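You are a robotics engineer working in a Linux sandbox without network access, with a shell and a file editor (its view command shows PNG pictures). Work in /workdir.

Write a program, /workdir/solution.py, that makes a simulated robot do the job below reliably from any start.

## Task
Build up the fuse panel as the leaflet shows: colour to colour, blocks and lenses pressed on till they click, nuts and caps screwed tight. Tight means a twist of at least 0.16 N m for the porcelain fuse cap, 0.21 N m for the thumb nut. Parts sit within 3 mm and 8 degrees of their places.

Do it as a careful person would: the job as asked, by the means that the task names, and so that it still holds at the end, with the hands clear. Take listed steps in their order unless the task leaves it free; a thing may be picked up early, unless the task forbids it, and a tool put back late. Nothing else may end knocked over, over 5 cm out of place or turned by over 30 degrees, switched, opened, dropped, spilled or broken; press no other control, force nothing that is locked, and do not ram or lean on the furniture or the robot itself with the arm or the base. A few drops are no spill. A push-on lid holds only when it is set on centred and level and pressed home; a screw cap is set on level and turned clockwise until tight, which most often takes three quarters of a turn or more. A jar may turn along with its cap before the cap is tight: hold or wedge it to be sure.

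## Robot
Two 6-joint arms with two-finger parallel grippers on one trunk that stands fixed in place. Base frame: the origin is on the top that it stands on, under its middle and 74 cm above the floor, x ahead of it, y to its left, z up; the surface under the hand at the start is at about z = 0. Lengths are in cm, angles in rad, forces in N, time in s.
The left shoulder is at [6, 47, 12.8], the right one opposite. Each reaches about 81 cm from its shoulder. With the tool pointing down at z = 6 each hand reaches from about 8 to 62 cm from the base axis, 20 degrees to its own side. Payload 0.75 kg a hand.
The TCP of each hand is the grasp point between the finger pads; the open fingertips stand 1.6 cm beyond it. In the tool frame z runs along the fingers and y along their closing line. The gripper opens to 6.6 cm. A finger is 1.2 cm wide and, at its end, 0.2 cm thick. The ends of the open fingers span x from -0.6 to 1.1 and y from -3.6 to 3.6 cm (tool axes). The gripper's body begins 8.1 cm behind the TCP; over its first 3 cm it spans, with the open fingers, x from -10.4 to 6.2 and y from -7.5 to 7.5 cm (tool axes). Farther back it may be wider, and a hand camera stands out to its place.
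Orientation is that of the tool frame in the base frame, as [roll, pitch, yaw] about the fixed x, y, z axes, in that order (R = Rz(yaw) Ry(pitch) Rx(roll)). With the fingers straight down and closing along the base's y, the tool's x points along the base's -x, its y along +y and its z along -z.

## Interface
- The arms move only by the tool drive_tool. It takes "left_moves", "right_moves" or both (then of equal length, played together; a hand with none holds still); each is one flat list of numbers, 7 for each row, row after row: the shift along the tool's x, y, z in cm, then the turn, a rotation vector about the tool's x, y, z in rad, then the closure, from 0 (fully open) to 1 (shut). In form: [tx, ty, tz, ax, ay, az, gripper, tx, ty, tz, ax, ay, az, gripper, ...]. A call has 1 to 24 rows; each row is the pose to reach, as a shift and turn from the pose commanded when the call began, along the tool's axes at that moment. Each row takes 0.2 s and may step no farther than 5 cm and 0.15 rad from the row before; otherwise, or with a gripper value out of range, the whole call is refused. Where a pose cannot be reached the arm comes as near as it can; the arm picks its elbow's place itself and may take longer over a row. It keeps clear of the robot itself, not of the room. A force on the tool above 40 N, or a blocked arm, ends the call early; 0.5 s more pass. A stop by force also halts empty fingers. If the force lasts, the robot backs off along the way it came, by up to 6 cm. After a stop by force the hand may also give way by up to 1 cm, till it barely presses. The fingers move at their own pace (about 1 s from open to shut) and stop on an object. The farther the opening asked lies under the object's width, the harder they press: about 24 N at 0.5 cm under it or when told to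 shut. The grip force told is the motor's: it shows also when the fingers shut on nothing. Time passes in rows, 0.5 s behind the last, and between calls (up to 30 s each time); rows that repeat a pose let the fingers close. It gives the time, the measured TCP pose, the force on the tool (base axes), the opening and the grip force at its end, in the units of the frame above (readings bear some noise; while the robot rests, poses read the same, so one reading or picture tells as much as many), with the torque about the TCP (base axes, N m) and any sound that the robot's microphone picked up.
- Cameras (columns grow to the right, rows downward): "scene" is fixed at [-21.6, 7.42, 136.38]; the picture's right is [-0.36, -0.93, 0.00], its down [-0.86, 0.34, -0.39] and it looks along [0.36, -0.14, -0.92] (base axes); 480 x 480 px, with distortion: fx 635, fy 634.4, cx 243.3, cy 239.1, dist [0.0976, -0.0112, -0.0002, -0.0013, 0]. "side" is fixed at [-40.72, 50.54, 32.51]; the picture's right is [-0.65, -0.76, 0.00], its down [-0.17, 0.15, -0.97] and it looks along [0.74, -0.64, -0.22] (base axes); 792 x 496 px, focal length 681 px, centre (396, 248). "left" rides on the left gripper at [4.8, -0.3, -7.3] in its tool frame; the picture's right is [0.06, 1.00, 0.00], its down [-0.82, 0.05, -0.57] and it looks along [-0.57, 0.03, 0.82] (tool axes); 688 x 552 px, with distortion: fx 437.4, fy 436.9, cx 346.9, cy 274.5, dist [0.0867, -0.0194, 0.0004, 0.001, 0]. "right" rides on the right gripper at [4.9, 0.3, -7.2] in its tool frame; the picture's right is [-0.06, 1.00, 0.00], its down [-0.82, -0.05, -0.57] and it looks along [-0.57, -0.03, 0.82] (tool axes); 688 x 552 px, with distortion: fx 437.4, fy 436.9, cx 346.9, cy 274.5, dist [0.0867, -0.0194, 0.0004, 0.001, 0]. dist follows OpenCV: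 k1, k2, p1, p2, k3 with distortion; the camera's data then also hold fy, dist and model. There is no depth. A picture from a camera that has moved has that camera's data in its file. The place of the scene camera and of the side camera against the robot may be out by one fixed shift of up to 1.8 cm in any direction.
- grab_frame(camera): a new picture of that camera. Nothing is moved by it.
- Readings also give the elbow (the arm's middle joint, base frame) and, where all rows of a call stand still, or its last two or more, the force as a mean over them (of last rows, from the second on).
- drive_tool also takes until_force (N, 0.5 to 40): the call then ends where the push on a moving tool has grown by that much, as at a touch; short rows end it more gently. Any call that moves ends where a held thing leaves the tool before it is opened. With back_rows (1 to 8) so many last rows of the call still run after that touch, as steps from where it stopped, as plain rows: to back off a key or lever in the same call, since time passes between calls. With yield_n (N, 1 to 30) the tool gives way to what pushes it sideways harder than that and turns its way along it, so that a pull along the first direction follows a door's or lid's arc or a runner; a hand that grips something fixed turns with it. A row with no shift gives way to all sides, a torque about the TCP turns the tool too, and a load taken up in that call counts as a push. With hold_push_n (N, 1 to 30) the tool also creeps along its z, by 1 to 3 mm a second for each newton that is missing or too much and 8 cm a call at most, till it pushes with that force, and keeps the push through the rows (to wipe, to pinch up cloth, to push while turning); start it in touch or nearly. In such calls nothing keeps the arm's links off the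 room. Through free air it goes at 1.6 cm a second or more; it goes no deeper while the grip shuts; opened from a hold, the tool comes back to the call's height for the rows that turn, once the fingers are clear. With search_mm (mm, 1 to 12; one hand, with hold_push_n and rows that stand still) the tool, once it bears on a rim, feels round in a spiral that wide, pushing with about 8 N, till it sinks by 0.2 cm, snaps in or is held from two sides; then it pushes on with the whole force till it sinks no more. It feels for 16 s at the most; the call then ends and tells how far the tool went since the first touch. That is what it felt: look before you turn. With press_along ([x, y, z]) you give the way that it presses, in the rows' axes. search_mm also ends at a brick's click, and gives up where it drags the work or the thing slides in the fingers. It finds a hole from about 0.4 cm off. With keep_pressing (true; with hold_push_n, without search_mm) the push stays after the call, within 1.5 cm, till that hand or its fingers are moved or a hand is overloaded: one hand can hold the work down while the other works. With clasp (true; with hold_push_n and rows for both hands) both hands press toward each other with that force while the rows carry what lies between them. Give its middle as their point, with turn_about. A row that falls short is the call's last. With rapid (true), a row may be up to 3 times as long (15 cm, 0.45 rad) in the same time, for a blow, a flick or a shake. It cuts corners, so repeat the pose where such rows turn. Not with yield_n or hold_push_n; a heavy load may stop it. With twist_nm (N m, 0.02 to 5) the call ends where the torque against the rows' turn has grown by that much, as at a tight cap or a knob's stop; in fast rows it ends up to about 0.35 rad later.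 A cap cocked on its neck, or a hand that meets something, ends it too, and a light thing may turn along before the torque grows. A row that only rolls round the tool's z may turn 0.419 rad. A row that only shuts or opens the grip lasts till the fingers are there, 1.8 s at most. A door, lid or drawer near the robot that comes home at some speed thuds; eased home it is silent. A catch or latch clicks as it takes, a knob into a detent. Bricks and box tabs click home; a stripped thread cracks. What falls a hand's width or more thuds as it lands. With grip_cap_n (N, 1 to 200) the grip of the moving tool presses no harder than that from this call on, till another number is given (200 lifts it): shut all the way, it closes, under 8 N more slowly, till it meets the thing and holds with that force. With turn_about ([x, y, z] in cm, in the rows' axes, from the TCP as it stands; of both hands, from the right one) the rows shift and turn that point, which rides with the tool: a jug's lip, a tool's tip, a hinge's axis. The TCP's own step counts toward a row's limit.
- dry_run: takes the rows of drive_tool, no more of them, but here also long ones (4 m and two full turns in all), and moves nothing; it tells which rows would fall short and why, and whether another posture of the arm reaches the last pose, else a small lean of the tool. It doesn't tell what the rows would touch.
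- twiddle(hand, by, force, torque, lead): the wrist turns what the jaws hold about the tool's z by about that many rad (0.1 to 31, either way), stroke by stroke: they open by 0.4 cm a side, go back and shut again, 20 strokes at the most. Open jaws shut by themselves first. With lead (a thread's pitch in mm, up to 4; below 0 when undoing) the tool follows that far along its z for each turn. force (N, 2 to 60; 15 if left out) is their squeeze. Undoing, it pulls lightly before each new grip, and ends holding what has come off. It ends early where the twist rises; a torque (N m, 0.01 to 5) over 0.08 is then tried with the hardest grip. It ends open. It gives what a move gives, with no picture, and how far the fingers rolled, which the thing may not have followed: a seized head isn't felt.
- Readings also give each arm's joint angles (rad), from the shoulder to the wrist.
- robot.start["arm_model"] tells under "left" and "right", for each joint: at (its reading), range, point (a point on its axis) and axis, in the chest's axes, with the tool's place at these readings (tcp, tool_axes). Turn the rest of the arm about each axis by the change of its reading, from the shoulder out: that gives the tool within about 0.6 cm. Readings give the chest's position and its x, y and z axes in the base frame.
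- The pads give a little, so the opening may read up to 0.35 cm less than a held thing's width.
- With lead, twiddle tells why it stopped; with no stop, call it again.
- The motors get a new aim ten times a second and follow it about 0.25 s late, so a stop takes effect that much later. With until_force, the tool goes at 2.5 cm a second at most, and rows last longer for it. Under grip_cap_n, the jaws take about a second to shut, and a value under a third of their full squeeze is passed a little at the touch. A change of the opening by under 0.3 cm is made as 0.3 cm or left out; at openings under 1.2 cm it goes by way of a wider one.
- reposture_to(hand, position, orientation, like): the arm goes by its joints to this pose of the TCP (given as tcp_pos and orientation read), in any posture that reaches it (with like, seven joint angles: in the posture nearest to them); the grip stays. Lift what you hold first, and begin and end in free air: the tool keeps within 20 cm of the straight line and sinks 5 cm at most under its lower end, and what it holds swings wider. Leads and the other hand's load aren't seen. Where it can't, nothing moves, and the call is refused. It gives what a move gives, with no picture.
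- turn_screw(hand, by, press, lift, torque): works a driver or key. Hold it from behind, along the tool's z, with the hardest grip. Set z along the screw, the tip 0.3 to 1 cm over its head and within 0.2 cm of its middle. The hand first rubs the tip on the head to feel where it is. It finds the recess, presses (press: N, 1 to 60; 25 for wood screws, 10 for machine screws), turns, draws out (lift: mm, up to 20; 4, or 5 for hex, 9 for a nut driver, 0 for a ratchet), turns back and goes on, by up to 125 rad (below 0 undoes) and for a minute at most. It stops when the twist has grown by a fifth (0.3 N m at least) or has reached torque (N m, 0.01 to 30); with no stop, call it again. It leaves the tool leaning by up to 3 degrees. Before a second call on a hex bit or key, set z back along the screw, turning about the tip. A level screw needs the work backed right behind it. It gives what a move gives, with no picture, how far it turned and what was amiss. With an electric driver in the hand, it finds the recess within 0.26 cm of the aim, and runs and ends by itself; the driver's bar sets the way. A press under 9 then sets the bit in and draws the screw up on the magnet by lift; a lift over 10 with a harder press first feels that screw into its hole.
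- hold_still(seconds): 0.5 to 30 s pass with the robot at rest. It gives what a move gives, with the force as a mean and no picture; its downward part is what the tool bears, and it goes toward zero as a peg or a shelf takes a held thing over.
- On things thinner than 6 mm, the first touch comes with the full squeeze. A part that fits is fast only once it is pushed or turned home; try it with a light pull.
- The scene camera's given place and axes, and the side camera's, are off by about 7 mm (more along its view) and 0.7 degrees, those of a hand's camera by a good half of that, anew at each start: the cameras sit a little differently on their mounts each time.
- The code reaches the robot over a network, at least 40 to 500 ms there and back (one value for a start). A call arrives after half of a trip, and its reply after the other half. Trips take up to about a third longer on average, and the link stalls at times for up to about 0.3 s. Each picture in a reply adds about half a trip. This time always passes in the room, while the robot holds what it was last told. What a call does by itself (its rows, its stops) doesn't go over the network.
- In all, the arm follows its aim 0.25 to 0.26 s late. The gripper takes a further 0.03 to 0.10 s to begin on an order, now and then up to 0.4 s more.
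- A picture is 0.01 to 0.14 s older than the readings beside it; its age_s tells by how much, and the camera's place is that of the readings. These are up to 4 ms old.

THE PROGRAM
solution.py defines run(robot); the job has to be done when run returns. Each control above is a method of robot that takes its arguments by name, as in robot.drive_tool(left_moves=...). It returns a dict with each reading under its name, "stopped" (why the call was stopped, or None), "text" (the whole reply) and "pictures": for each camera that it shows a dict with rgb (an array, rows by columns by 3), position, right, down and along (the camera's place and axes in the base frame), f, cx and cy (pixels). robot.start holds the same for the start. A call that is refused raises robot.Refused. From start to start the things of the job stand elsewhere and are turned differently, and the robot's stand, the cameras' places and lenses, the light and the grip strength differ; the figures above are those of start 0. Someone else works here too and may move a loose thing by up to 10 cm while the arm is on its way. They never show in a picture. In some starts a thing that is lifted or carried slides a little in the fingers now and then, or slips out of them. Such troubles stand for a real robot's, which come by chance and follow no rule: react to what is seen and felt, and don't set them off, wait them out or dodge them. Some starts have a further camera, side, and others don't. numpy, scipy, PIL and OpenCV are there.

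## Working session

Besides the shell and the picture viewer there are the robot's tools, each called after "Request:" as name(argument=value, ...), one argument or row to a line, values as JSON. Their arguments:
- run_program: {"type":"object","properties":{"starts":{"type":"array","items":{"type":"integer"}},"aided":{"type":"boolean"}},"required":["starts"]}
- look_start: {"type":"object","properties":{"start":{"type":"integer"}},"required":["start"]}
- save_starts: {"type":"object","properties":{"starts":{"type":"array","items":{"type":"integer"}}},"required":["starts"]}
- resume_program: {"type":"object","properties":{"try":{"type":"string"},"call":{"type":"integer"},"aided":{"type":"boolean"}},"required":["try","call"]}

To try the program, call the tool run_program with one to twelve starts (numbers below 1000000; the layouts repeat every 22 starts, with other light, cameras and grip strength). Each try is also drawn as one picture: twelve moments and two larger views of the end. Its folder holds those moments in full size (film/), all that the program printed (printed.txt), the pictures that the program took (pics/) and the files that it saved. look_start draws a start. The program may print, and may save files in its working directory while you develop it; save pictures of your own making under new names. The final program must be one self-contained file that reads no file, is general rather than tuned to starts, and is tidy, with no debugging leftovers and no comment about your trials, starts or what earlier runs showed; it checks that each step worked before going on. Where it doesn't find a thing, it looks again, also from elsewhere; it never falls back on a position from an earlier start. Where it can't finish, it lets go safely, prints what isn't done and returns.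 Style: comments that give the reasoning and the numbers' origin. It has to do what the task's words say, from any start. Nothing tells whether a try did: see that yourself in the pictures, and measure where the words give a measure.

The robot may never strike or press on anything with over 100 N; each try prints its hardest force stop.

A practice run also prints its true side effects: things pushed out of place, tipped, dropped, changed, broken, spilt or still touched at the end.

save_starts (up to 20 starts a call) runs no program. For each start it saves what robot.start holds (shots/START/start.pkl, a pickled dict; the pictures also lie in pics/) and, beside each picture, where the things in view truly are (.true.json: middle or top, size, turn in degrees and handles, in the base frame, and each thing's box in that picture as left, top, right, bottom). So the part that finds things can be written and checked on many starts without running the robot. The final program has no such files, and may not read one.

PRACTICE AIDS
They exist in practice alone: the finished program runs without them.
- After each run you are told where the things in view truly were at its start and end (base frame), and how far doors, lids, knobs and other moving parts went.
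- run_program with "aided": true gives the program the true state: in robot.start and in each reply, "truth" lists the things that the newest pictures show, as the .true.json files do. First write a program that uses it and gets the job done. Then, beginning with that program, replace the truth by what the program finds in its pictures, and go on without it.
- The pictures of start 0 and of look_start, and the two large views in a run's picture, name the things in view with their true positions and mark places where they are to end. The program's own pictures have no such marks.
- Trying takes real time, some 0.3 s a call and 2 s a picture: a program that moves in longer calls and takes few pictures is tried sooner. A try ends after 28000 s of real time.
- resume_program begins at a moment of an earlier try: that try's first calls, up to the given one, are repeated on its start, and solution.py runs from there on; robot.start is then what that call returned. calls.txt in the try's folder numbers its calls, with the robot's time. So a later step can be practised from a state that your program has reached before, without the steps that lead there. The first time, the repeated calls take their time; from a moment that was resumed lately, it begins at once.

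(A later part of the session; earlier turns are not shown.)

```bash
cd /workdir/src; cat s5_parts.py s6_scene.py
```

```text
# ------------------------------------------------------------------- parts

# width: between the fingers when it is built in. waist: height of the middle
# of its coloured area, where it is also held when it is only moved.
Kind = namedtuple('Kind', 'width height waist')
KINDS = {'block': Kind(1.485, 2.06, 1.03), 'ring': Kind(2.48, 1.78, 1.),
         'cartridge': Kind(2.08, 4.8, 3.2), 'nut': Kind(2.92, 1.5, .85),
         'lens': Kind(2.08, 2.1, 1.), 'cap': Kind(4.14, 5.8, 3.6), 'cover': Kind(.8, RIB_TOP, 0.)}
# Which parts a patch of each colour may belong to. Caps come first, since
# their brass collars would pass for nuts.
SEEDS = {'white': ('cap',), 'red': ('ring', 'cartridge'), 'green': ('ring', 'cartridge', 'block'),
         'blue': ('ring', 'cartridge', 'block'), 'orange': ('lens',), 'brass': ('nut',)}
ON_TABLE = (1., 1., .03, .004, .004, .3)        # spread of a pose that rests on the table
ROUGHLY = (3., 3., 3., .1, .1, .1)              # the same, seen by an arm not yet calibrated


@dataclass(eq=False)
class Part:
    kind: str
    colour: str
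    pose: np.ndarray
    score: float = 0.       # how well it matched its best picture: 0.8 and more when sure
    distance: float = 30.   # from where that was taken
    screws: float = 0.      # a block's: evidence that its screws are where its pose says

    def __str__(self):
        return f'{self.colour} {self.kind}'

    @property
    def model(self):
        return part_model(self.kind, self.colour)

    @property
    def points(self):
        return apply(self.pose, np.concatenate([shape.points for shape in self.model]))

    @property
    def waist(self):
        return apply(self.pose, [0, 0, KINDS[self.kind].waist])

    @property
    def footprint(self):
        return cv2.convexHull(self.points[:, :2].astype(np.float32))

    @property
    def upright(self):
        return self.pose[2, 2] > .9

    @property
    def trust(self):
        """Ranks rival readings of one thing.

        From afar a squat part may seem to lie on its side, and a cap explains
        more of a picture than the nut that its collar resembles.
        """
        unlikely = not self.upright and self.kind in ('ring', 'nut', 'lens')
        return self.score - self.distance * (.01 + .004 * unlikely) + .15 * (self.kind == 'cap')

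    def resting(self, R, x, y):
        """This part turned to R and lying on the table, with its waist above (x, y)."""
        part = replace(self, pose=pose(R))
        part.pose[:3, 3] = [x, y, 0] - np.r_[part.waist[:2], part.points[:, 2].min()]
        return part


def rests(kind):
    """The ways that a part can lie on a table, as lists of rotations 30 degrees apart."""
    def headings(R, count):
        return [rot_z(k * np.pi / 6) @ R for k in range(count)]

    if kind == 'block':     # which face bears the screws is settled afterwards
        return [headings(np.eye(3), 6), headings(rot_y(np.pi / 2), 12),
                headings(rot_x(np.pi / 2), 12)]
    ways = [[np.eye(3)], headings(rot_y(np.pi / 2), 12)]
    return ways + [[rot_x(np.pi)]] if kind in ('cap', 'lens', 'nut') else ways


def screw_evidence(view, block):
    """Above 0 if the view shows that the block's screws are where its pose says, else below."""
    evidence = 0.
    for side in (1, -1):
        spots = apply(block.pose, [[0, y, 1.03 + side * 1.07] for y in (-1.45, -.48, .48, 1.45)])
        sight = view.camera[:3, 3] - spots.mean(0)
        facing = side * block.pose[:3, 2] @ sight / norm(sight)
        uv = view.project(spots[view.sees(spots)])
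        if facing < .2 or len(uv) < 2:
            continue
        around = np.mgrid[-2:3, -2:3].reshape(2, -1).T * 20 / norm(sight)
        green, warm = hues(view.sample(uv[:, None] + around))
        brass = ((warm - green > .05) & (warm > .2)).any(1).mean()
        if brass > .5 or norm(sight) < 38:      # from farther off they may be too small to show
            evidence += side * (2 * brass - 1) * min(facing * 60 / norm(sight), 2)
    return evidence


def with_screws(block, evidence):
    """The block, turned over if that is what the evidence says."""
    over = shift(z=KINDS['block'].height) @ pose(rot_y(np.pi)) if evidence < 0 else np.eye(4)
    return replace(block, pose=block.pose @ over, screws=abs(evidence))


def measure(view, part, reaches=(10, 4)):
    """The part with its pose on the table refined and scored in this view."""
    window = view.window(part.waist, KINDS[part.kind].height / 2 + 2.6)
    guess = shift(z=-part.points[:, 2].min()) @ part.pose
    found = fit(window, part.model, guess, ON_TABLE, reaches, spacing=4)
    part = replace(part, pose=found.pose, distance=norm(part.waist - view.camera[:3, 3]))
    if part.kind == 'block':
        part = with_screws(part, screw_evidence(window, part))
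    match, in_sight = agreement(window, part.model, part.pose)
    return replace(part, score=np.sqrt(match * min(found.quality / .7, 1)) * min(in_sight + .3, 1))


def lined_up(view, part, middle):
    """The part shifted so that one of its own patches of colour lies round the pixel middle."""
    labels = paint(view, part.model, inv(view.camera) @ part.pose)[0]
    coloured = np.array([shape.colour.endswith(part.colour) for shape in part.model] + [False])
    stats, middles = cv2.connectedComponentsWithStats(coloured[labels].astype(np.uint8))[2:]
    height = part.waist[2]
    return [replace(part, pose=shift(*view.ground(middle, height) - view.ground(own, height))
                    @ part.pose)
            for own, area in zip(middles[1:], stats[1:, cv2.CC_STAT_AREA]) if area > 12]


def identify(view, colour, middle):
    """The part and pose that best explain the patch of colour round the pixel middle."""
    def match(part):
        return agreement(view, part.model, part.pose)[0]

    place = view.ground(middle, 1.5)
    view = view.window(place, 6)
    middle = view.project(place)
    options = []
    for kind in SEEDS[colour]:
        for way in rests(kind):
            tries = [Part(kind, colour, np.eye(4)).resting(R, 0, 0) for R in way]
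            under = view.ground(middle, tries[0].waist[2])
            best = max((replace(part, pose=shift(*under[:2]) @ part.pose) for part in tries),
                       key=match)
            options.append(max([best] + lined_up(view, best, middle), key=match))
    options = sorted(((match(part), part) for part in options), key=lambda entry: -entry[0])
    measured = [measure(view, part, (16, 8, 4)) for share, part in options[:3]
                if share > max(.25, .7 * options[0][0])]
    return max(measured, key=lambda part: part.trust, default=None)


def patches(view, colour, smallest=.4, largest=40.):
    """The patches of a colour whose area (cm2) is in range: their middle pixels, largest first."""
    mask = view.shows(*((colour, 'glare') if colour == 'brass' else (colour,))).astype(np.uint8)
    mask = cv2.morphologyEx(mask, cv2.MORPH_OPEN, np.ones((3, 3), np.uint8))
    count, labels, stats, middles = cv2.connectedComponentsWithStats(mask)
    found = []
    for i in 1 + np.argsort(-stats[1:, cv2.CC_STAT_AREA]):
        scale = norm(view.ground(middles[i], 1.5) - view.camera[:3, 3]) / view.f
        if smallest < stats[i, cv2.CC_STAT_AREA] * scale ** 2 < largest and scale * view.f < 62:
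            found.append(middles[i])
    return found


def on_open_table(view, middle):
    """Whether the table shows round this pixel, as it does not round a printed or fixed thing."""
    circle = lathe([(2.6, 0), (3.4, 0)], *view.ground(middle, 1.)[:2], sides=16)
    u, v = np.round(view.project(circle[view.sees(circle)])).astype(int).T
    return len(u) > 8 and (view.classes[v, u] == COLOUR_INDEX['table']).mean() > .4


def silhouette(view, points):
    """The pixels that the hull of these points covers."""
    mask = np.zeros(view.size[::-1], np.uint8)
    seen = apply(inv(view.camera), points)
    if seen[:, 2].max() > 1:
        hull = cv2.convexHull(np.round(view.pixels(seen)).astype(np.int32))
        cv2.fillConvexPoly(mask, hull, 1)
    return mask > 0


def vanished(view, part):
    """Whether the view shows bare table where the part was."""
    if view.sees(part.points[::5]).mean() < .5 or norm(part.waist - view.camera[:3, 3]) > 45:
        return False
    window = view.window(part.waist, 15 if part.kind == 'cover' else 5)
    place = silhouette(window, part.points) & ~window.hidden
    return place.sum() > 50 and window.shows('table')[place].mean() > .8


def find_plate(view, model, height, spread):
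    """Fit the panel or the cover, starting from any two of its three coloured marks."""
    marks = {colour: [view.ground(middle, height) for middle in patches(view, colour, .5, 12)]
             for colour in SOCKETS}
    guesses = []
    for first, second in combinations(SOCKETS, 2):
        a, b = np.array([[*SOCKETS[colour], height] for colour in (first, second)])
        for p, q in product(marks[first], marks[second]):
            if abs(norm(q - p) / norm(b - a) - 1) < .2:
                R = rot_z(np.arctan2(*(q - p)[1::-1]) - np.arctan2(*(b - a)[1::-1]))
                guess = pose(R, (p + q) / 2 - R @ (a + b) / 2)
                if all(norm(difference(guess, other) * [1, 1, 1, 9, 9, 9]) > 1.5
                       for other in guesses):
                    guesses.append(guess)
    span = np.array([1.5, 1.5, 0, 0, 0, .12])
    fits = [fit(view, model, guess, spread, start=scan(view, model, guess, span))
            for guess in guesses]
    return max((found for found in fits if found.quality > .6 and found.count > 100),
               key=lambda found: found.quality * found.count, default=None)


# ------------------------------------------------------------------- scene
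# What stands on the table is kept as a list of known things, and as a map of
# the places where the table was seen and where something else was.

CELL, CORNER, GRID = .25, np.array([-20., -75.]), (380, 560)
GRID_X, GRID_Y = np.mgrid[:GRID[0], :GRID[1]].astype(np.float32) * CELL + CORNER[:, None, None]
BASE_RADIUS = 9.75
CLUTTER = 7.        # assumed height of anything unknown that is not the leaflet


def cells(points):
    index = np.clip((points[..., :2] - CORNER) / CELL + .5, 0, np.array(GRID) - 1).astype(int)
    return index[..., 0], index[..., 1]


def round_kernel(radius):
    return cv2.getStructuringElement(cv2.MORPH_ELLIPSE, (2 * round(radius / CELL) + 1,) * 2)


def morph(mask, operation, radius):
    return cv2.morphologyEx(mask.astype(np.uint8), operation, round_kernel(radius)) > 0


def robot_hulls():
    """The trunk's foot, its mast, which leans backward, and the arms' bases and shoulders.

    They are as wide as the robot's own guard against meeting itself takes them.
    """
    hulls = [lathe([(5., 6.)]), lathe([(3.4, 11.)])]
    hulls += [lathe([(2.3, 19 + 2.2 * back)], -back) for back in range(0, 20, 2)]
    for x, y, _ in SHOULDERS.values():
        hulls += [lathe([(radius, top)], x, y)
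                  for radius, top in ((BASE_RADIUS, 8.5), (7, 12.5), (4.5, 16))]
    return hulls


class Scene:
    def __init__(self):
        self.panel = None
        self.built = []         # parts in place, with poses in the panel's frame
        self.loose = []
        self.failed_grips = []  # tool poses at which a part could not be picked up or set down
        # How many views showed each cell as table, as a known thing, as paper, as anything else.
        self.votes = np.zeros((4, *GRID), np.int16)

    def hulls(self, without=None):
        """The convex pieces of all known things, as points in the base frame."""
        things = [(part.model, part.pose) for part in self.loose if part is not without]
        things += [] if self.panel is None else [(panel_model(self.built), self.panel)]
        return [apply(T, shape.points) for model, T in things for shape in model]

    def covered(self, view, least_score):
        """The pixels that the panel and the well-matched parts account for."""
        mask = np.zeros(view.size[::-1], bool)
        for part in self.loose:
            if part.score > least_score or part.kind == 'cover':
                mask |= silhouette(view, part.points)
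        if self.panel is not None:
            points = np.concatenate([shape.points for shape in panel_model(self.built)])
            mask |= silhouette(view, apply(self.panel, points))
        return mask

    def overlapping(self, part):
        return [other for other in self.loose
                if cv2.intersectConvexConvex(part.footprint, other.footprint)[0] > .2]

    def add(self, part, overruling=False):
        """Take a part into the list, unless a better reading of the same thing is there."""
        rivals = self.overlapping(part)
        if part.kind != 'cover' and any(rival.kind == 'cover' for rival in rivals):
            return
        best = part if overruling else max([part] + rivals, key=lambda rival: rival.trust)
        if best.kind == 'block':
            best = with_screws(best, sum(rival.screws * (rival.pose[:3, 2] @ best.pose[:3, 2])
                                         for rival in [part] + rivals))
        self.loose = [other for other in self.loose if other not in rivals] + [best]

    def look_for_cover(self, view):
        found = find_plate(view, part_model('cover', 'grey'), PLATE, ON_TABLE)
        if found is not None:
            cover = Part('cover', 'grey', found.pose, found.quality,
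                         norm(found.pose[:3, 3] - view.camera[:3, 3]))
            covers = [part for part in self.loose if part.kind == 'cover']
            self.loose = [part for part in self.loose if part not in covers]
            self.loose.append(max([cover] + covers, key=lambda part: part.trust))

    def look_for_parts(self, view):
        self.loose = [part for part in self.loose if not vanished(view, part)]
        for colour in SEEDS:
            # A block is read again and again, since few views show its screws.
            covered = self.covered(view, .75)
            for block in self.loose:
                if block.kind == 'block' and block.screws < 2:
                    covered &= ~silhouette(view, block.points)
            for middle in patches(view, colour, 3. if colour == 'white' else .4):
                if not covered[int(middle[1]), int(middle[0])] and on_open_table(view, middle):
                    part = identify(view, colour, middle)
                    if part is not None and part.score > .55:
                        self.add(part)

    def stray_patch(self, view, colour):
        """The middle pixel of a patch of colour on the panel that none of its parts accounts for."""
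        things = [(bare_panel(), np.eye(4))] + [(part.model, part.pose) for part in self.built]
        own = np.zeros(view.size[::-1], np.uint8)
        for model, T in things:
            for shape in model:
                if shape.colour.endswith(colour):
                    own |= silhouette(view, apply(self.panel @ T, shape.points))
        view = copy(view)
        on_panel = silhouette(view, apply(self.panel, box(0, 0, *BOARD[:2], 0, BULB_TOP)))
        view.hidden = view.hidden | ~on_panel | (cv2.dilate(own, np.ones((11, 11), np.uint8)) > 0)
        return next(iter(patches(view, colour, .8)), None)

    def chart(self, view):
        """Enter what the view shows on the table into the map."""
        known = cv2.dilate(self.covered(view, .6).astype(np.uint8), np.ones((15, 15), np.uint8))
        table = cv2.erode(view.shows('table').astype(np.uint8), np.ones((3, 3), np.uint8))
        kinds = np.select([view.hidden, table > 0, known > 0, view.shows('white')], [0, 1, 2, 3], 4)
        seen = apply(inv(view.camera), np.stack([GRID_X, GRID_Y, 0 * GRID_X], -1))
        uv = view.pixels(seen).astype(np.float32)
        kinds = cv2.remap(kinds.astype(np.uint8), uv[..., 0], uv[..., 1], cv2.INTER_NEAREST)
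        kinds[(seen[..., 2] < 5) | (norm(seen, axis=2) > 62)] = 0
        self.votes += kinds == np.arange(1, 5)[:, None, None]

    def observe(self, view):
        self.look_for_parts(view)
        self.chart(view)

    def unknown_heights(self):
        table, known, paper, other = self.votes
        unseen = self.votes.sum(0) == 0
        free = morph(table > 0, cv2.MORPH_OPEN, .5) | (known > paper + other)
        doubt = morph(~free, cv2.MORPH_OPEN, .5)
        # The leaflet stands at the far side, 26 cm high, and leans back by about 20 degrees.
        leaflet = doubt & (GRID_X > 42) & ((paper > other) | unseen & (GRID_X > 45))
        leaflet = morph(morph(leaflet, cv2.MORPH_CLOSE, 3), cv2.MORPH_OPEN, 2.5) & doubt
        slope = np.minimum(np.cumsum(leaflet, axis=0) * CELL * 3, 27)
        return np.maximum(slope, CLUTTER * doubt).astype(np.float32)

    def known_heights(self, without=None):
        heights = np.zeros(GRID, np.float32)
        for points in sorted(self.hulls(without) + robot_hulls(), key=lambda p: p[:, 2].max()):
            corners = np.round((points[:, 1::-1] - CORNER[::-1]) / CELL * 16).astype(np.int32)
            cv2.fillConvexPoly(heights, cv2.convexHull(corners), points[:, 2].max(), shift=4)
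        return heights
```

```bash
cd /workdir/src; cat s7_motion.py
```

```text
# ------------------------------------------------------------------ motion
# The arm is a cloud of points that has to stay above a map of heights. So
# the way straight up from a free pose is always free.

PAD, TIP = .37, 1.6         # the middle of the fingertips' edge, in the tool's x and z


def lattice(x, y, z, step):
    ticks = [np.linspace(low, high, int((high - low) / step) + 2) for low, high in (x, y, z)]
    return np.stack(np.meshgrid(*ticks), -1).reshape(-1, 3)


@lru_cache(maxsize=None)
def hand_points(opening):
    """Points of the fingers, and of the rest of the hand, in the tool's frame."""
    fingers = [[x, side * (opening / 2 + out * (.13 + .46 * back)), TIP - back]
               for back in (0, .6, 1.3, 2.1, 3, 4, 5) for side in (-1, 1) for out in (0, 1)
               for x in np.linspace(-.13 - .36 * back, .87 + .2 * back, 3)]
    half = opening / 2 + 4.3
    body = [lattice((-3, 2.6), (-half, half), (-8, -4.2), 2.4),     # the fingers' carriages
            lattice((-3.2, 3.2), (-7.7, 7.7), (-11, -8), 3.1),      # their rail
            lattice((3, 6.4), (-1.6, 1.6), (-10, -6.8), 3.5),       # the camera
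            lattice((-10.4, -3), (-2.5, 2.5), (-14, -9.3), 2.6),    # a bracket opposite
            lattice((-3.5, 3.5), (-3.5, 3.5), (-23, -13), 3.6)]     # the wrist
    return np.array(fingers), np.concatenate(body)


def arm_points(arm, q, opening):
    """The same in the base frame, with the forearm's underside."""
    elbow, wrist, _, tool = links(arm.shoulder, q)
    fingers, body = hand_points(round(opening, 1))
    forearm = np.linspace(wrist, elbow, 7)[:, None] + [[3, 0, -3], [-3, 0, -3], [0, 3, -3], [0, -3, -3]]
    return apply(tool, fingers), np.r_[apply(tool, body), forearm.reshape(-1, 3)]


def sunk(points, heights):
    """How far the points reach into the heights; below 0 if they are clear."""
    return (heights[cells(points)] - points[:, 2]).max()


def attitude(heading, tilt=0., lean=0.):
    """A tool's rotation. Tilt swings the fingers toward the heading and lowers the camera."""
    return rot_z(heading) @ rot_y(-tilt) @ rot_x(lean) @ DOWN


def outward(arm, point):
    """The level direction from the arm's shoulder to a point."""
    way = (point - arm.shoulder) * [1, 1, 0]
    return way / norm(way)


def bearing(arm, point):
    return np.arctan2(*outward(arm, point)[1::-1])


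class Terrain:
    """The heights of all things, widened by several margins."""

    def __init__(self, scene, without=None):
        known, unknown = scene.known_heights(without), scene.unknown_heights()
        self.known = known
        self.close = cv2.dilate(known, round_kernel(.25))
        self.near = cv2.dilate(known, round_kernel(.75))
        self.unknown = cv2.dilate(unknown, round_kernel(.5))
        self.wide = cv2.dilate(np.maximum(known, unknown), round_kernel(1.5))
        free = (np.maximum(known, unknown) == 0).astype(np.uint8)
        self.room = cv2.distanceTransform(free, cv2.DIST_L2, 5) * CELL

    def blocked(self, arm, T, opening):
        """Whether a pose is out of reach, or well inside a known thing."""
        q = arm.solve(T)
        return q is None or sunk(np.concatenate(arm_points(arm, q, opening)), self.known) > .3

    def cost(self, arm, T, opening):
        """How awkward a pose is: under 1 is good, infinite is out of reach or in a known thing."""
        q = arm.solve(T)
        if q is None or arm.leeway(q).min() < .05:      # some is kept for corrections
            return np.inf
        fingers, body = arm_points(arm, q, opening)
        if sunk(fingers, self.close) > -.1 or sunk(body, self.near) > -.6:
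            return np.inf
        return ((np.maximum(1 - arm.leeway(q) / .4, 0) ** 2).sum() * 2.5
                + min(max(sunk(fingers, self.near), 0), 1.5)
                + min(max(sunk(body, self.wide) + 1.5, 0), 4) * .5
                + max(sunk(np.r_[fingers, body], self.unknown), 0) * 2)

    def free_roll(self, arm, T):
        """The widest range of the last joint through which the hand can turn at this pose."""
        q = inverse(arm.shoulder, T)
        angles = np.linspace(JOINT_LOW[5] + .15, JOINT_HIGH[5] - .15, 58) + arm.offset[5]
        bodies = [arm_points(arm, np.r_[q[:5], angle], 5.)[1] for angle in angles]
        free = [max(sunk(body, self.near) + .6, sunk(body, self.unknown)) < 0 for body in bodies]
        runs = [[angle for angle, _ in run] for ok, run in groupby(zip(angles, free), lambda a: a[1])
                if ok]
        widest = max(runs, key=len, default=arm.posture[5] + np.array([-.5, .5]))
        return widest[0], widest[-1]

    def danger(self, arm, path, load):
        """How much of a joint path passes within 1.5 cm of something, or lower than a cap is tall.

        A part may have been moved to any place that was seen free.
        """
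        total = 0.
        for q in path:
            points = np.concatenate([*arm_points(arm, q, arm.width),
                                     apply(forward(arm.shoulder, q), load)])
            total += np.clip(max(sunk(points, self.wide) + 1.5, 6.3 - points[:, 2].min()), 0, 4)
        return total

    def route(self, arm, goal, load=np.zeros((0, 3))):
        """A joint path up, across and down to the goal that keeps clear, or most nearly so."""
        def ascent(q, height):
            path, T = [q], forward(arm.shoulder, q)
            # Where the arm cannot rise straight, it draws toward the middle of its reach.
            way = outward(arm, T[:3, 3]) * np.sign(35 - norm((T[:3, 3] - arm.shoulder)[:2]))
            while T[2, 3] < height - .01:
                rise = min(1.5, height - T[2, 3]) * Z
                steps = (shift(*rise + aside * way) @ T for aside in (0, .5, 1, 2))
                T = next((step for step in steps if arm.solve(step) is not None), None)
                if T is None:
                    break
                path.append(arm.solve(T))
            return path

        def between(a, b):
            return list(np.linspace(a, b, int(2 * arm.strides([a, (a + b) / 2, b]).sum()) + 2)[1:])

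        if arm.solve(goal) is None:
            raise Trouble(f'the {arm.hand} arm cannot reach that far')
        options = []
        for detour, height in product(range(5), (0, 8, 10.5, 13, 16, 20, 25)):
            up, down = ascent(arm.posture, height), ascent(arm.solve(goal), height)
            stops = [up[-1], down[-1]]
            if detour:
                middle = forward(arm.shoulder, np.mean(stops, axis=0))
                inward = -outward(arm, middle[:3, 3])
                aside = (8 * inward, 8 * X, 16 * inward, 15 * X)[detour - 1]
                stops.insert(1, arm.solve(shift(*aside) @ middle))
                if stops[1] is None:
                    continue
            across = [q for a, b in zip(stops, stops[1:]) for q in between(a, b)]
            danger = self.danger(arm, [up[-1]] + across, load)
            options.append((danger + .02 * len(options), up[1:] + across + down[-2::-1]))
            if danger == 0:
                break
        return min(options, key=lambda option: option[0])[1]

    def viewpoint(self, arm, aim, distance, heading, tilt=0., lean=0.):
        """A roomy tool pose, near the attitude wished for, from which the camera faces aim."""
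        options = sorted(product(np.arange(-3, 3.1, .25), (0, .25, .5), (.42, .6, .8), (0, 5, 10)),
                         key=lambda o: abs(o[0]) + 3 * o[1] + 3 * o[2] + .15 * o[3])
        for turn, more_tilt, angle, farther in options:
            # The fingers hide what lies more than 0.8 rad from their direction.
            R = attitude(heading + turn, tilt + more_tilt, lean)
            sight = R @ [-np.sin(angle), 0, np.cos(angle)]
            T = pose(R, aim - (distance + farther) * sight - R @ arm.mount[:3, 3])
            if (self.cost(arm, T, FULL_WIDTH) < 1.2 and norm((T[:3, 3] - arm.shoulder)[:2]) > 20
                    and sunk(np.concatenate(arm_points(arm, arm.solve(T), FULL_WIDTH)),
                             self.wide) < -2):
                return T
        return None


# ---------------------------------------------------------------- planning
# A part is built in by the right hand, from straight above. One that lies on
# its side, or beyond that hand's reach, is first set down again: picked with
# the hand tilted one way and set down with it tilted the other way, it makes
# a quarter turn.

# The fingertips' height above a part's underside while it is built in: low
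# enough for a firm hold, high enough to clear the panel when the part is home.
BUILD_GRIPS = {'block': 1., 'ring': 1.15, 'cartridge': 3., 'nut': .4, 'lens': .6, 'cap': 3.6,
               'cover': .6}
HEADINGS = np.radians(np.arange(0, 360, 15))
QUARTER = np.pi / 2
REGRIP_COST = 4.

# tool: the pose that holds the part. held: the part's pose in the tool's frame.
# span: its width between the fingers. back: how far short the hand stops to look at it.
Grip = namedtuple('Grip', 'arm tool held span opening back')
# target: the part as it is to be set down, or None if it can be built in.
Move = namedtuple('Move', 'cost grip target')


def grip_at(arm, part, tool):
    points = apply(inv(tool), part.points)
    span = KINDS['cover'].width if part.kind == 'cover' else np.ptp(points[:, 1])
    back = (part.points[:, 2].max() - apply(tool, TIP * Z)[2] + 1.5) / -tool[2, 2]
    return Grip(arm, tool, inv(tool) @ part.pose, span, min(span + 1.8, FULL_WIDTH),
                np.clip(back, 4, 6.5))


def closing_headings(part):
    """The tool's headings at which the fingers meet two opposite sides of the part."""
    level = [axis for axis in part.pose[:3, :3].T if abs(axis[2]) < .5]
    if part.kind != 'block':
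        if abs(part.pose[2, 2]) > .9:
            return HEADINGS
        level = [part.pose[:3, 2], np.cross(Z, part.pose[:3, 2])]
    return [np.arctan2(axis[1], axis[0]) + flip for axis in level for flip in (0, np.pi)]


def turns_to_upright(R):
    return round(angle_between(R[:3, 2], Z) / QUARTER)


class Planner:
    def __init__(self, scene, arms, part):
        self.left, self.right = arms['left'], arms['right']
        self.terrain = Terrain(scene, without=part)
        self.panel, self.failed_grips = scene.panel, scene.failed_grips

    def grip_cost(self, grip):
        cost = self.terrain.cost(grip.arm, grip.tool, grip.opening)
        for step in (shift(z=-grip.back), shift(z=-grip.back / 2)):
            if cost < np.inf:
                cost = max(cost, self.terrain.cost(grip.arm, grip.tool @ step, grip.opening))
        liftable = cost < np.inf and grip.arm.solve(shift(z=5) @ grip.tool) is not None
        failures = sum(norm(difference(grip.tool, tool) * [1, 1, 1, 6, 6, 6]) < 2.5
                       for tool in self.failed_grips)
        return cost + 2 * failures if liftable else np.inf

    def to_build(self, part):
        """The best grip for building the part in from where it is."""
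        if not part.upright or norm((part.waist - self.right.shoulder)[:2]) > 60:
            return None
        point = apply(part.pose, [0, RIB_Y * (part.kind == 'cover'), BUILD_GRIPS[part.kind]])
        headings = HEADINGS
        if part.kind in ('block', 'cover'):
            headings = yaw_of(part.pose) + QUARTER * (part.kind == 'block') + np.array([0, np.pi])
        moves = []
        for heading in headings:
            R = attitude(heading)
            grip = grip_at(self.right, part, pose(R, point - R @ [PAD, 0, TIP]))
            cost = self.grip_cost(grip) + .1 * abs(wrap(heading - bearing(self.right, point)))
            if part.kind == 'cover':
                on_panel = self.panel @ shift(z=SPACER_TOP + 4) @ inv(grip.held)
                cost += self.terrain.cost(self.right, on_panel, 1.)
            moves.append(Move(cost, grip, None))
        return cheapest(moves)

    def picks(self, part, turns_left):
        """Ways to pick the part for setting it down again: (cost, grip, turn), the best first."""
        best = {}
        for arm, heading, turn in product((self.left, self.right), closing_headings(part),
                                          (0, QUARTER, -QUARTER)):
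            turned = rot(-turn * attitude(heading)[:, 1]) @ part.pose[:3, :3]
            if turns_to_upright(turned) > min(turns_left, turns_to_upright(part.pose) - bool(turn)):
                continue
            waists = [part.waist[2], part.resting(turned, 0, 0).waist[2]]
            tilts = np.radians(-np.sign(turn) * np.arange(35, 56, 5) if turn else np.arange(-48, 49, 12))
            for tilt in tilts:
                # The fingertips' lower corner stays 0.3 cm above the table at both ends.
                both = np.array([tilt, tilt + turn])
                depth = np.clip(((waists - .5 * abs(np.sin(both)) - .3) / np.cos(both)).min(), .22, 1)
                R = attitude(heading, tilt)
                tool = pose(R, part.waist - R @ [PAD, 0, TIP - depth])
                if arm.solve(tool) is None:
                    continue
                grip = grip_at(arm, part, tool)
                cost = (self.grip_cost(grip) + (0 if turn else 1.5 * abs(tilt))
                        + 2 * max(grip.span - 4.8, 0))
                key = arm.hand, turn, tilt, round(grip.span)
                if cost < best.get(key, (np.inf,))[0]:
                    best[key] = cost, grip, turn
        return sorted(best.values(), key=lambda pick: pick[0])

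    def spots(self, part, arm, last):
        """Free places that the arm reaches, as (cost, x, y), the best first."""
        x, y, room = GRID_X[::10, ::10], GRID_Y[::10, ::10], self.terrain.room[::10, ::10]
        own, right = (np.hypot(x - a.shoulder[0], y - a.shoulder[1]) for a in (arm, self.right))
        cost = (.25 * np.maximum(8 - room, 0) + .015 * np.hypot(x - part.waist[0], y - part.waist[1])
                + .1 * np.maximum(own - 52, 0) + .1 * np.maximum(26 - own, 0)
                + (.12 if last else .03) * np.maximum(right - 50, 0))
        good = (room > KINDS[part.kind].height / 2 + 2) & (own < 67) & (own > 18) & (x > 2)
        if last:
            good &= right < 57
        return sorted(zip(cost[good], x[good], y[good]))[:45]

    def set_downs(self, part, grip, turn, last):
        """Ways to set the picked part down, as (cost, the part as it then stands)."""
        turned = part.resting(rot(-turn * grip.tool[:3, 1]) @ part.pose[:3, :3], 0, 0)
        for spot_cost, x, y in self.spots(part, grip.arm, last):
            options = []
            for heading in HEADINGS[::2]:
                target = pose(rot_z(heading), (x, y, 0)) @ turned.pose
                cost = self.grip_cost(grip._replace(tool=target @ inv(grip.held)))
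                if cost < 8:
                    options.append((spot_cost + cost, replace(part, pose=target)))
            options.sort(key=lambda option: option[0])
            yield from options[:1 if turned.upright and part.kind != 'block' else None]

    def search(self, part, regrips):
        """The first move of a good plan with so many set-downs, with the whole plan's cost."""
        if regrips == 0:
            return self.to_build(part)
        best = None
        for pick_cost, grip, turn in self.picks(part, regrips - 1)[:8]:
            if best is not None and best.cost < pick_cost + 2:
                break
            options = sorted(islice(self.set_downs(part, grip, turn, regrips == 1), 16),
                             key=lambda option: option[0])
            plans = ((cost, target, self.search(target, regrips - 1)) for cost, target in options)
            for cost, target, rest in islice((plan for plan in plans if plan[2]), 4 // regrips):
                best = cheapest([best, Move(pick_cost + cost + rest.cost, grip, target)])
        return best

    def plan(self, part):
        best = None
        for regrips in range(1 if part.kind == 'cover' else 4):
            if best is not None and best.cost < REGRIP_COST * regrips + 2:
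                break
            move = self.search(part, regrips)
            best = cheapest([best, move and move._replace(cost=move.cost + REGRIP_COST * regrips)])
        return best


def cheapest(moves):
    return min((move for move in moves if move is not None and move.cost < np.inf),
               key=lambda move: move.cost, default=None)
```

```bash
cd /workdir/src; cat s8_handling.py
```

```text
# ---------------------------------------------------------------- handling

# Where each arm looks to see its share of the table.
SURVEY = {'right': [(46, -48), (26, -52), (26, -34), (47, -30), (46, -12), (27, -16), (10, -31),
                    (9, -14), (16, 1), (33, 3)],
          'left': [(52, 24), (52, 6), (36, -6), (36, 10), (36, 26), (20, 24), (20, 8), (18, -8),
                   (6, 14), (6, 28)]}
# The pads fix a held part's y and its turns about x and z; the rest may slide.
IN_HAND = (.15, .03, .15, .012, .04, .015)
SURE = .68      # true parts score more from close by, other things less

# What a hand holds: the part as it stood, the grip, and the part in the tool's frame.
Load = namedtuple('Load', 'part grip held')


def in_air(model, foot=-99.):
    """A part's shapes as they show from close by, with nothing hidden above the height foot."""
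    brass = all(shape.colour.endswith(('brass', 'black')) for shape in model)
    return [shape._replace(foot=foot, colour='polished' if brass else shape.colour)
            for shape in model]


def in_hand(view, held, behind='table'):
    """The held part with its pose in the tool's frame fitted to the view."""
    model, drawing = in_air(held.model), dict(camera=view.arm.mount, behind=behind)
    stayed = fit(view, model, held.pose, IN_HAND, (20, 10, 4), spacing=4, **drawing)
    # It slides downward, if at all: that is along the fingers unless the hand is tilted.
    aside = .15 if view.tool[2, 2] < -.98 else .8
    start = scan(view, model, held.pose, np.array([aside, 0, 1.3, 0, .3, 0]), **drawing)
    slid = fit(view, model, held.pose, (aside, .03, .8, .012, .3, .015), (10, 6, 4), start=start,
               spacing=4, **drawing)
    found = slid if slid.quality > stayed.quality + .08 else stayed
    return replace(held, pose=found.pose, score=found.quality)


def screened(view, held):
    """The pixels that the fingers and the held part hide; the cover's holes can be seen through."""
    labels = paint(view, held.model, inv(view.arm.mount) @ held.pose)[0]
    solid = [not (s.layer == 1 and s.colour in ('any', 'table')) for s in held.model] + [False]
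    return view.hidden | (cv2.dilate(np.uint8(solid)[labels], np.ones((11, 11), np.uint8)) > 0)


class Handler:
    """Finds things on the table, and picks them up and sets them down."""

    def __init__(self, robot):
        self.robot = robot
        self.arms = {hand: Arm(robot, hand) for hand in ('right', 'left')}
        self.scene = Scene()
        self.random = np.random.default_rng(0)
        self.load = None

    def park(self, arm):
        side = np.sign(arm.shoulder[1])
        rest = pose(attitude(-.3 * side), (30, 42 * side, 26))
        if norm(arm.tool[:3, 3] - rest[:3, 3]) > 6:
            arm.follow(Terrain(self.scene).route(arm, rest))

    def travel(self, arm, goal):
        """Take the arm to a pose, with the other one out of its way."""
        for other in self.arms.values():
            if other is not arm:
                self.park(other)
        terrain = Terrain(self.scene)
        if self.load is None:
            arm.follow(terrain.route(arm, goal))
        else:
            arm.follow(terrain.route(arm, goal, self.load.held.points[::4]), speed=.65)
        if norm(difference(arm.tool, goal) * [1, 1, 1, 15, 15, 15]) > 2:
            raise Trouble(f'the {arm.hand} hand did not get where it was sent')

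    def look_at(self, arm, aim, distance, turn=0., tilt=0., lean=0.):
        """A view of a point, or None if there is no roomy pose for it."""
        aim = np.r_[aim, 0.][:3]
        T = Terrain(self.scene).viewpoint(arm, aim, distance, bearing(arm, aim) + turn, tilt, lean)
        if T is None:
            return None
        self.travel(arm, T)
        return arm.look()

    def sweep(self, arm, turn):
        views = [self.look_at(arm, aim, 34, turn * (-1) ** i)
                 for i, aim in enumerate(SURVEY[arm.hand])]
        return [view for view in views if view is not None]

    def sight_panel(self, arm, panel):
        """Look at the panel from a dozen postures, which tell the joints' errors apart."""
        model, views = bare_panel(), []
        nearest, spread = (19, .42) if arm.hand == 'right' else (24, .3)
        for k in range(24):
            aim = panel[:3, 3] + [*self.random.uniform(-3, 3, 2), 2]
            view = self.look_at(arm, aim, nearest + self.random.uniform(0, 9),
                                (k % 12 - 5.5) * spread, *self.random.uniform(-.4, .4, 2))
            if view is None:
                continue
            views.append(view)
            found = find_plate(view, model, 2.5, ROUGHLY) or fit(
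                view, model, panel, ROUGHLY,
                start=scan(view, model, panel, np.array([3.5, 3.5, 0, 0, 0, .12])))
            if found.quality > .62 and found.count > 100:
                arm.note_panel(view, found)
            if k >= 11 and len(arm.sightings) >= 10:
                break
        if len(arm.sightings) < 4:
            raise Trouble(f'the {arm.hand} camera does not see the panel well')
        return views

    def survey(self):
        """Calibrate both arms on the panel, and find all that stands on the table."""
        views, panel = [], None
        for arm in self.arms.values():
            own = []
            for turn in (.5, -.9):
                own += self.sweep(arm, turn)
                arm.gain = white_balance(own)
                for view in own:
                    view.refresh()
                if panel is None:
                    fits = filter(None, (find_plate(view, bare_panel(), 2.5, ROUGHLY) for view in own))
                    best = max(fits, key=lambda found: found.quality * found.count, default=None)
                    panel = best and level(best.pose)
                if panel is not None:
                    break
            else:
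                raise Trouble('the panel is nowhere to be seen')
            own += self.sight_panel(arm, panel)
            arm.fingers = arm.find_fingers(own)
            panel = calibrate([a for a in self.arms.values() if a.fingers], panel)
            views += own
        self.scene.panel = panel
        for view in views:
            view.refresh()
            self.scene.look_for_cover(view)
        for view in views * 2:      # the second round drops what later views disprove
            self.scene.look_for_parts(view)
        for view in views:
            self.scene.chart(view)

    def candidates(self, kind, colour, least_score=SURE):
        return [part for part in self.scene.loose
                if (part.kind, part.colour) == (kind, colour) and part.score > least_score]

    def search(self, kind, colour, places):
        """Look at places on the table until one more part of this sort is known."""
        known = len(self.candidates(kind, colour))
        for place in places:
            arms = sorted(self.arms.values(), key=lambda arm: norm(arm.shoulder[:2] - place[:2]))
            views = (self.look_at(arm, place[:2], 26, self.random.uniform(-1, 1)) for arm in arms)
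            view = next(filter(None, views), None)
            if view is not None:
                if kind == 'cover':
                    self.scene.look_for_cover(view)
                self.scene.observe(view)
            if len(self.candidates(kind, colour)) > known:
                return

    def search_round(self, part, place):
        """Look for a part that has gone from a place: it may have rolled, or have been moved."""
        self.search(part.kind, part.colour, [place[:2]] + list(lathe([(10, 0)], *place[:2], sides=5)))

    def choose(self, kind, colour):
        """The part of this sort that is easiest to get at, and the next move for it."""
        for searched in (False, True):
            plans = [(part, Planner(self.scene, self.arms, part).plan(part))
                     for part in self.candidates(kind, colour)]
            plans = [plan for plan in plans if plan[1] is not None]
            if plans:
                return min(plans, key=lambda plan: plan[1].cost)
            if not searched:
                doubtful = [part.waist for part in self.candidates(kind, colour, 0.)]
                self.search(kind, colour, doubtful + list(np.array(sum(SURVEY.values(), []))))
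        raise Trouble(f'no {colour} {kind} is to be had')

    def inspect(self, arm, part):
        """Read the part afresh from close by; None if it is not there."""
        view = arm.look()
        if part.kind == 'cover':
            found = fit(view, part.model, level(part.pose), ON_TABLE)
            readings = [replace(part, pose=found.pose, score=found.quality, distance=15.)]
        else:
            readings = [measure(view, part, (24, 10, 4))]
            if readings[0].score < .85:
                readings += [identify(view, part.colour, middle)
                             for middle in patches(view, part.colour)
                             if norm(view.ground(middle, part.waist[2]) - part.waist) < 3]
        best = max(filter(None, readings), key=lambda reading: reading.trust)
        if best.score > .6:
            self.scene.add(best, overruling=True)
        self.scene.loose = [other for other in self.scene.loose if other is not part]
        self.scene.observe(view)
        alike = set(self.scene.overlapping(best)) & set(self.candidates(part.kind, part.colour))
        return next(iter(alike), None)

    def refit(self, view, behind='table'):
        """Measure where the load now sits in the fingers."""
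        self.load = self.load._replace(held=in_hand(view, self.load.held, behind))
        return self.load.held

    def look_ahead(self, part, move, checked):
        """Look at one thing that a move relies on and that is not yet checked; False if there is none.

        Things may have been moved to where a tilted hand's body comes low, or
        to where the part is to be set down.
        """
        arm, wishes = move.grip.arm, []
        if part.kind == 'block' and part.screws < 1.5:
            across = np.arctan2(*part.pose[1::-1, 2]) - bearing(arm, part.waist)
            wishes.append((part.waist, 22, wrap(2 * across) / 2, .3))
        tools = [move.grip.tool] * int(move.grip.tool[2, 2] > -.97)
        tools += [move.target.pose @ inv(move.grip.held)] if move.target else []
        for tool in tools:
            points = np.concatenate(arm_points(arm, arm.solve(tool), move.grip.opening))
            low = points[points[:, 2] < 6.5] * [1, 1, 0]
            wishes.append(((low.min(0) + low.max(0)) / 2, 30))
        for aim, distance, *attitudes in wishes:
            if all(norm(aim - other) > 5 or distance != far for other, far in checked):
                checked.append((aim, distance))
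                view = self.look_at(arm, aim, distance, *attitudes)
                if view is not None:
                    self.scene.observe(view)
                return True
        return False

    def approach(self, arm, tool):
        """Bring the open fingers round a part, stopping at anything in their way."""
        for goal, speed in ((tool @ shift(z=-1.2), .5), (tool, .25)):
            if not arm.slide(goal, speed, until_force=14) and norm((arm.tool - tool)[:3, 3]) > .6:
                raise Trouble(f'something is in the way of the {arm.hand} hand')
        arm.settle(tool, TIP * Z, .12, 3)
        if norm(apply(arm.tool, TIP * Z) - apply(tool, TIP * Z)) > .7:
            raise Trouble(f'the {arm.hand} hand does not get to its part')

    def pick(self, part, grip):
        """Pick the part up; False if things are not as planned."""
        arm = grip.arm
        arm.opening = grip.opening
        self.scene.failed_grips.append(grip.tool)       # until it has worked
        self.travel(arm, grip.tool @ shift(z=-grip.back))
        known = len(self.candidates(part.kind, part.colour))
        seen = self.inspect(arm, part)
        if len(self.candidates(part.kind, part.colour)) < known:
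            self.search_round(part, part.waist)
            return False
        change = seen and motion_between(part, seen)
        if change is None or norm(seen.waist - part.waist) > 1.2:
            return False
        tool = change @ grip.tool
        if Terrain(self.scene, without=seen).blocked(arm, tool, grip.opening):
            return False
        self.approach(arm, tool)
        if not self.grasp(replace(seen, pose=change @ part.pose), grip._replace(tool=tool)):
            self.inspect(arm, seen)
            return False
        self.scene.loose.remove(seen)
        self.scene.failed_grips.pop()
        arm.slide(shift(z=3.5) @ tool)
        self.refit(arm.look())
        return True

    def grasp(self, part, grip, tolerance=.4):
        """Shut the fingers on the part; if the width is not its own, let go and draw back."""
        arm = grip.arm
        arm.set_opening(0)
        if abs(arm.width + .1 - grip.span) > tolerance:     # the pads give by about 0.1 cm
            arm.set_opening(grip.opening)
            arm.slide(grip.tool @ shift(z=-grip.back))
            return False
        held = replace(part, pose=grip.held.copy())
        held.pose[[0, 2], 3] = (inv(arm.tool) @ part.pose)[[0, 2], 3]
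        self.load = Load(part, grip, held)
        return True

    def put_down(self, target):
        grip = self.load.grip
        arm, planned = grip.arm, target.pose @ inv(grip.held)
        self.scene.failed_grips.append(planned)         # until it has worked
        self.travel(arm, shift(z=3) @ planned)
        self.scene.failed_grips.pop()
        held = self.refit(arm.look())
        tool = target.pose @ inv(held.pose)
        if arm.solve(tool) is None:
            tool = planned
        if arm.slide(shift(z=.8) @ tool, until_force=14):
            arm.slide(shift(z=-.15) @ tool, .2, until_force=7)
        waist = apply(arm.tool, held.waist)
        standing = target.resting(target.pose[:3, :3], *waist[:2])
        arm.set_opening(grip.opening)
        self.load = None
        self.scene.loose.append(standing)
        arm.slide(planned @ shift(z=-grip.back), .4)
        if self.inspect(arm, standing) is None:
            self.search_round(standing, waist)

    def fetch(self, kind, colour):
        """Get a part of this sort into the right hand, held as it is built in."""
        checked = []
        for _ in range(8):
            part, move = self.choose(kind, colour)
            while self.look_ahead(part, move, checked):
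                part, move = self.choose(kind, colour)
            if self.pick(part, move.grip):
                if move.target is None:
                    return
                self.put_down(move.target)
        raise Trouble(f'the {colour} {kind} could not be picked up')

    def empty_hands(self):
        """After a mishap, put back what is still held, or look for it; whether it stays lost."""
        if self.load is None:
            return False
        part, grip, _ = self.load
        arm = grip.arm
        arm.drive([np.eye(4)])
        if arm.width > grip.span - .6:
            self.put_down(part)
            return False
        self.load = None
        known = len(self.candidates(part.kind, part.colour))
        self.search_round(part, arm.tool[:3, 3])
        return len(self.candidates(part.kind, part.colour)) <= known


def motion_between(part, seen):
    """The shift and turn on the table from one reading of a part to another, if they are alike."""
    turn = 0.
    if angle_between(part.pose[:3, 2], seen.pose[:3, 2]) > .3:
        return None
    if part.kind in ('block', 'cover') or abs(part.pose[2, 2]) < .9:
        axis = 2 if abs(part.pose[2, 2]) < .9 else 0
        turn = np.arctan2(*seen.pose[1::-1, axis]) - np.arctan2(*part.pose[1::-1, axis])
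        turn = wrap(2 * turn) / 2
    return pose(rot_z(turn), seen.waist) @ shift(*-part.waist) if abs(turn) < .3 else None
```

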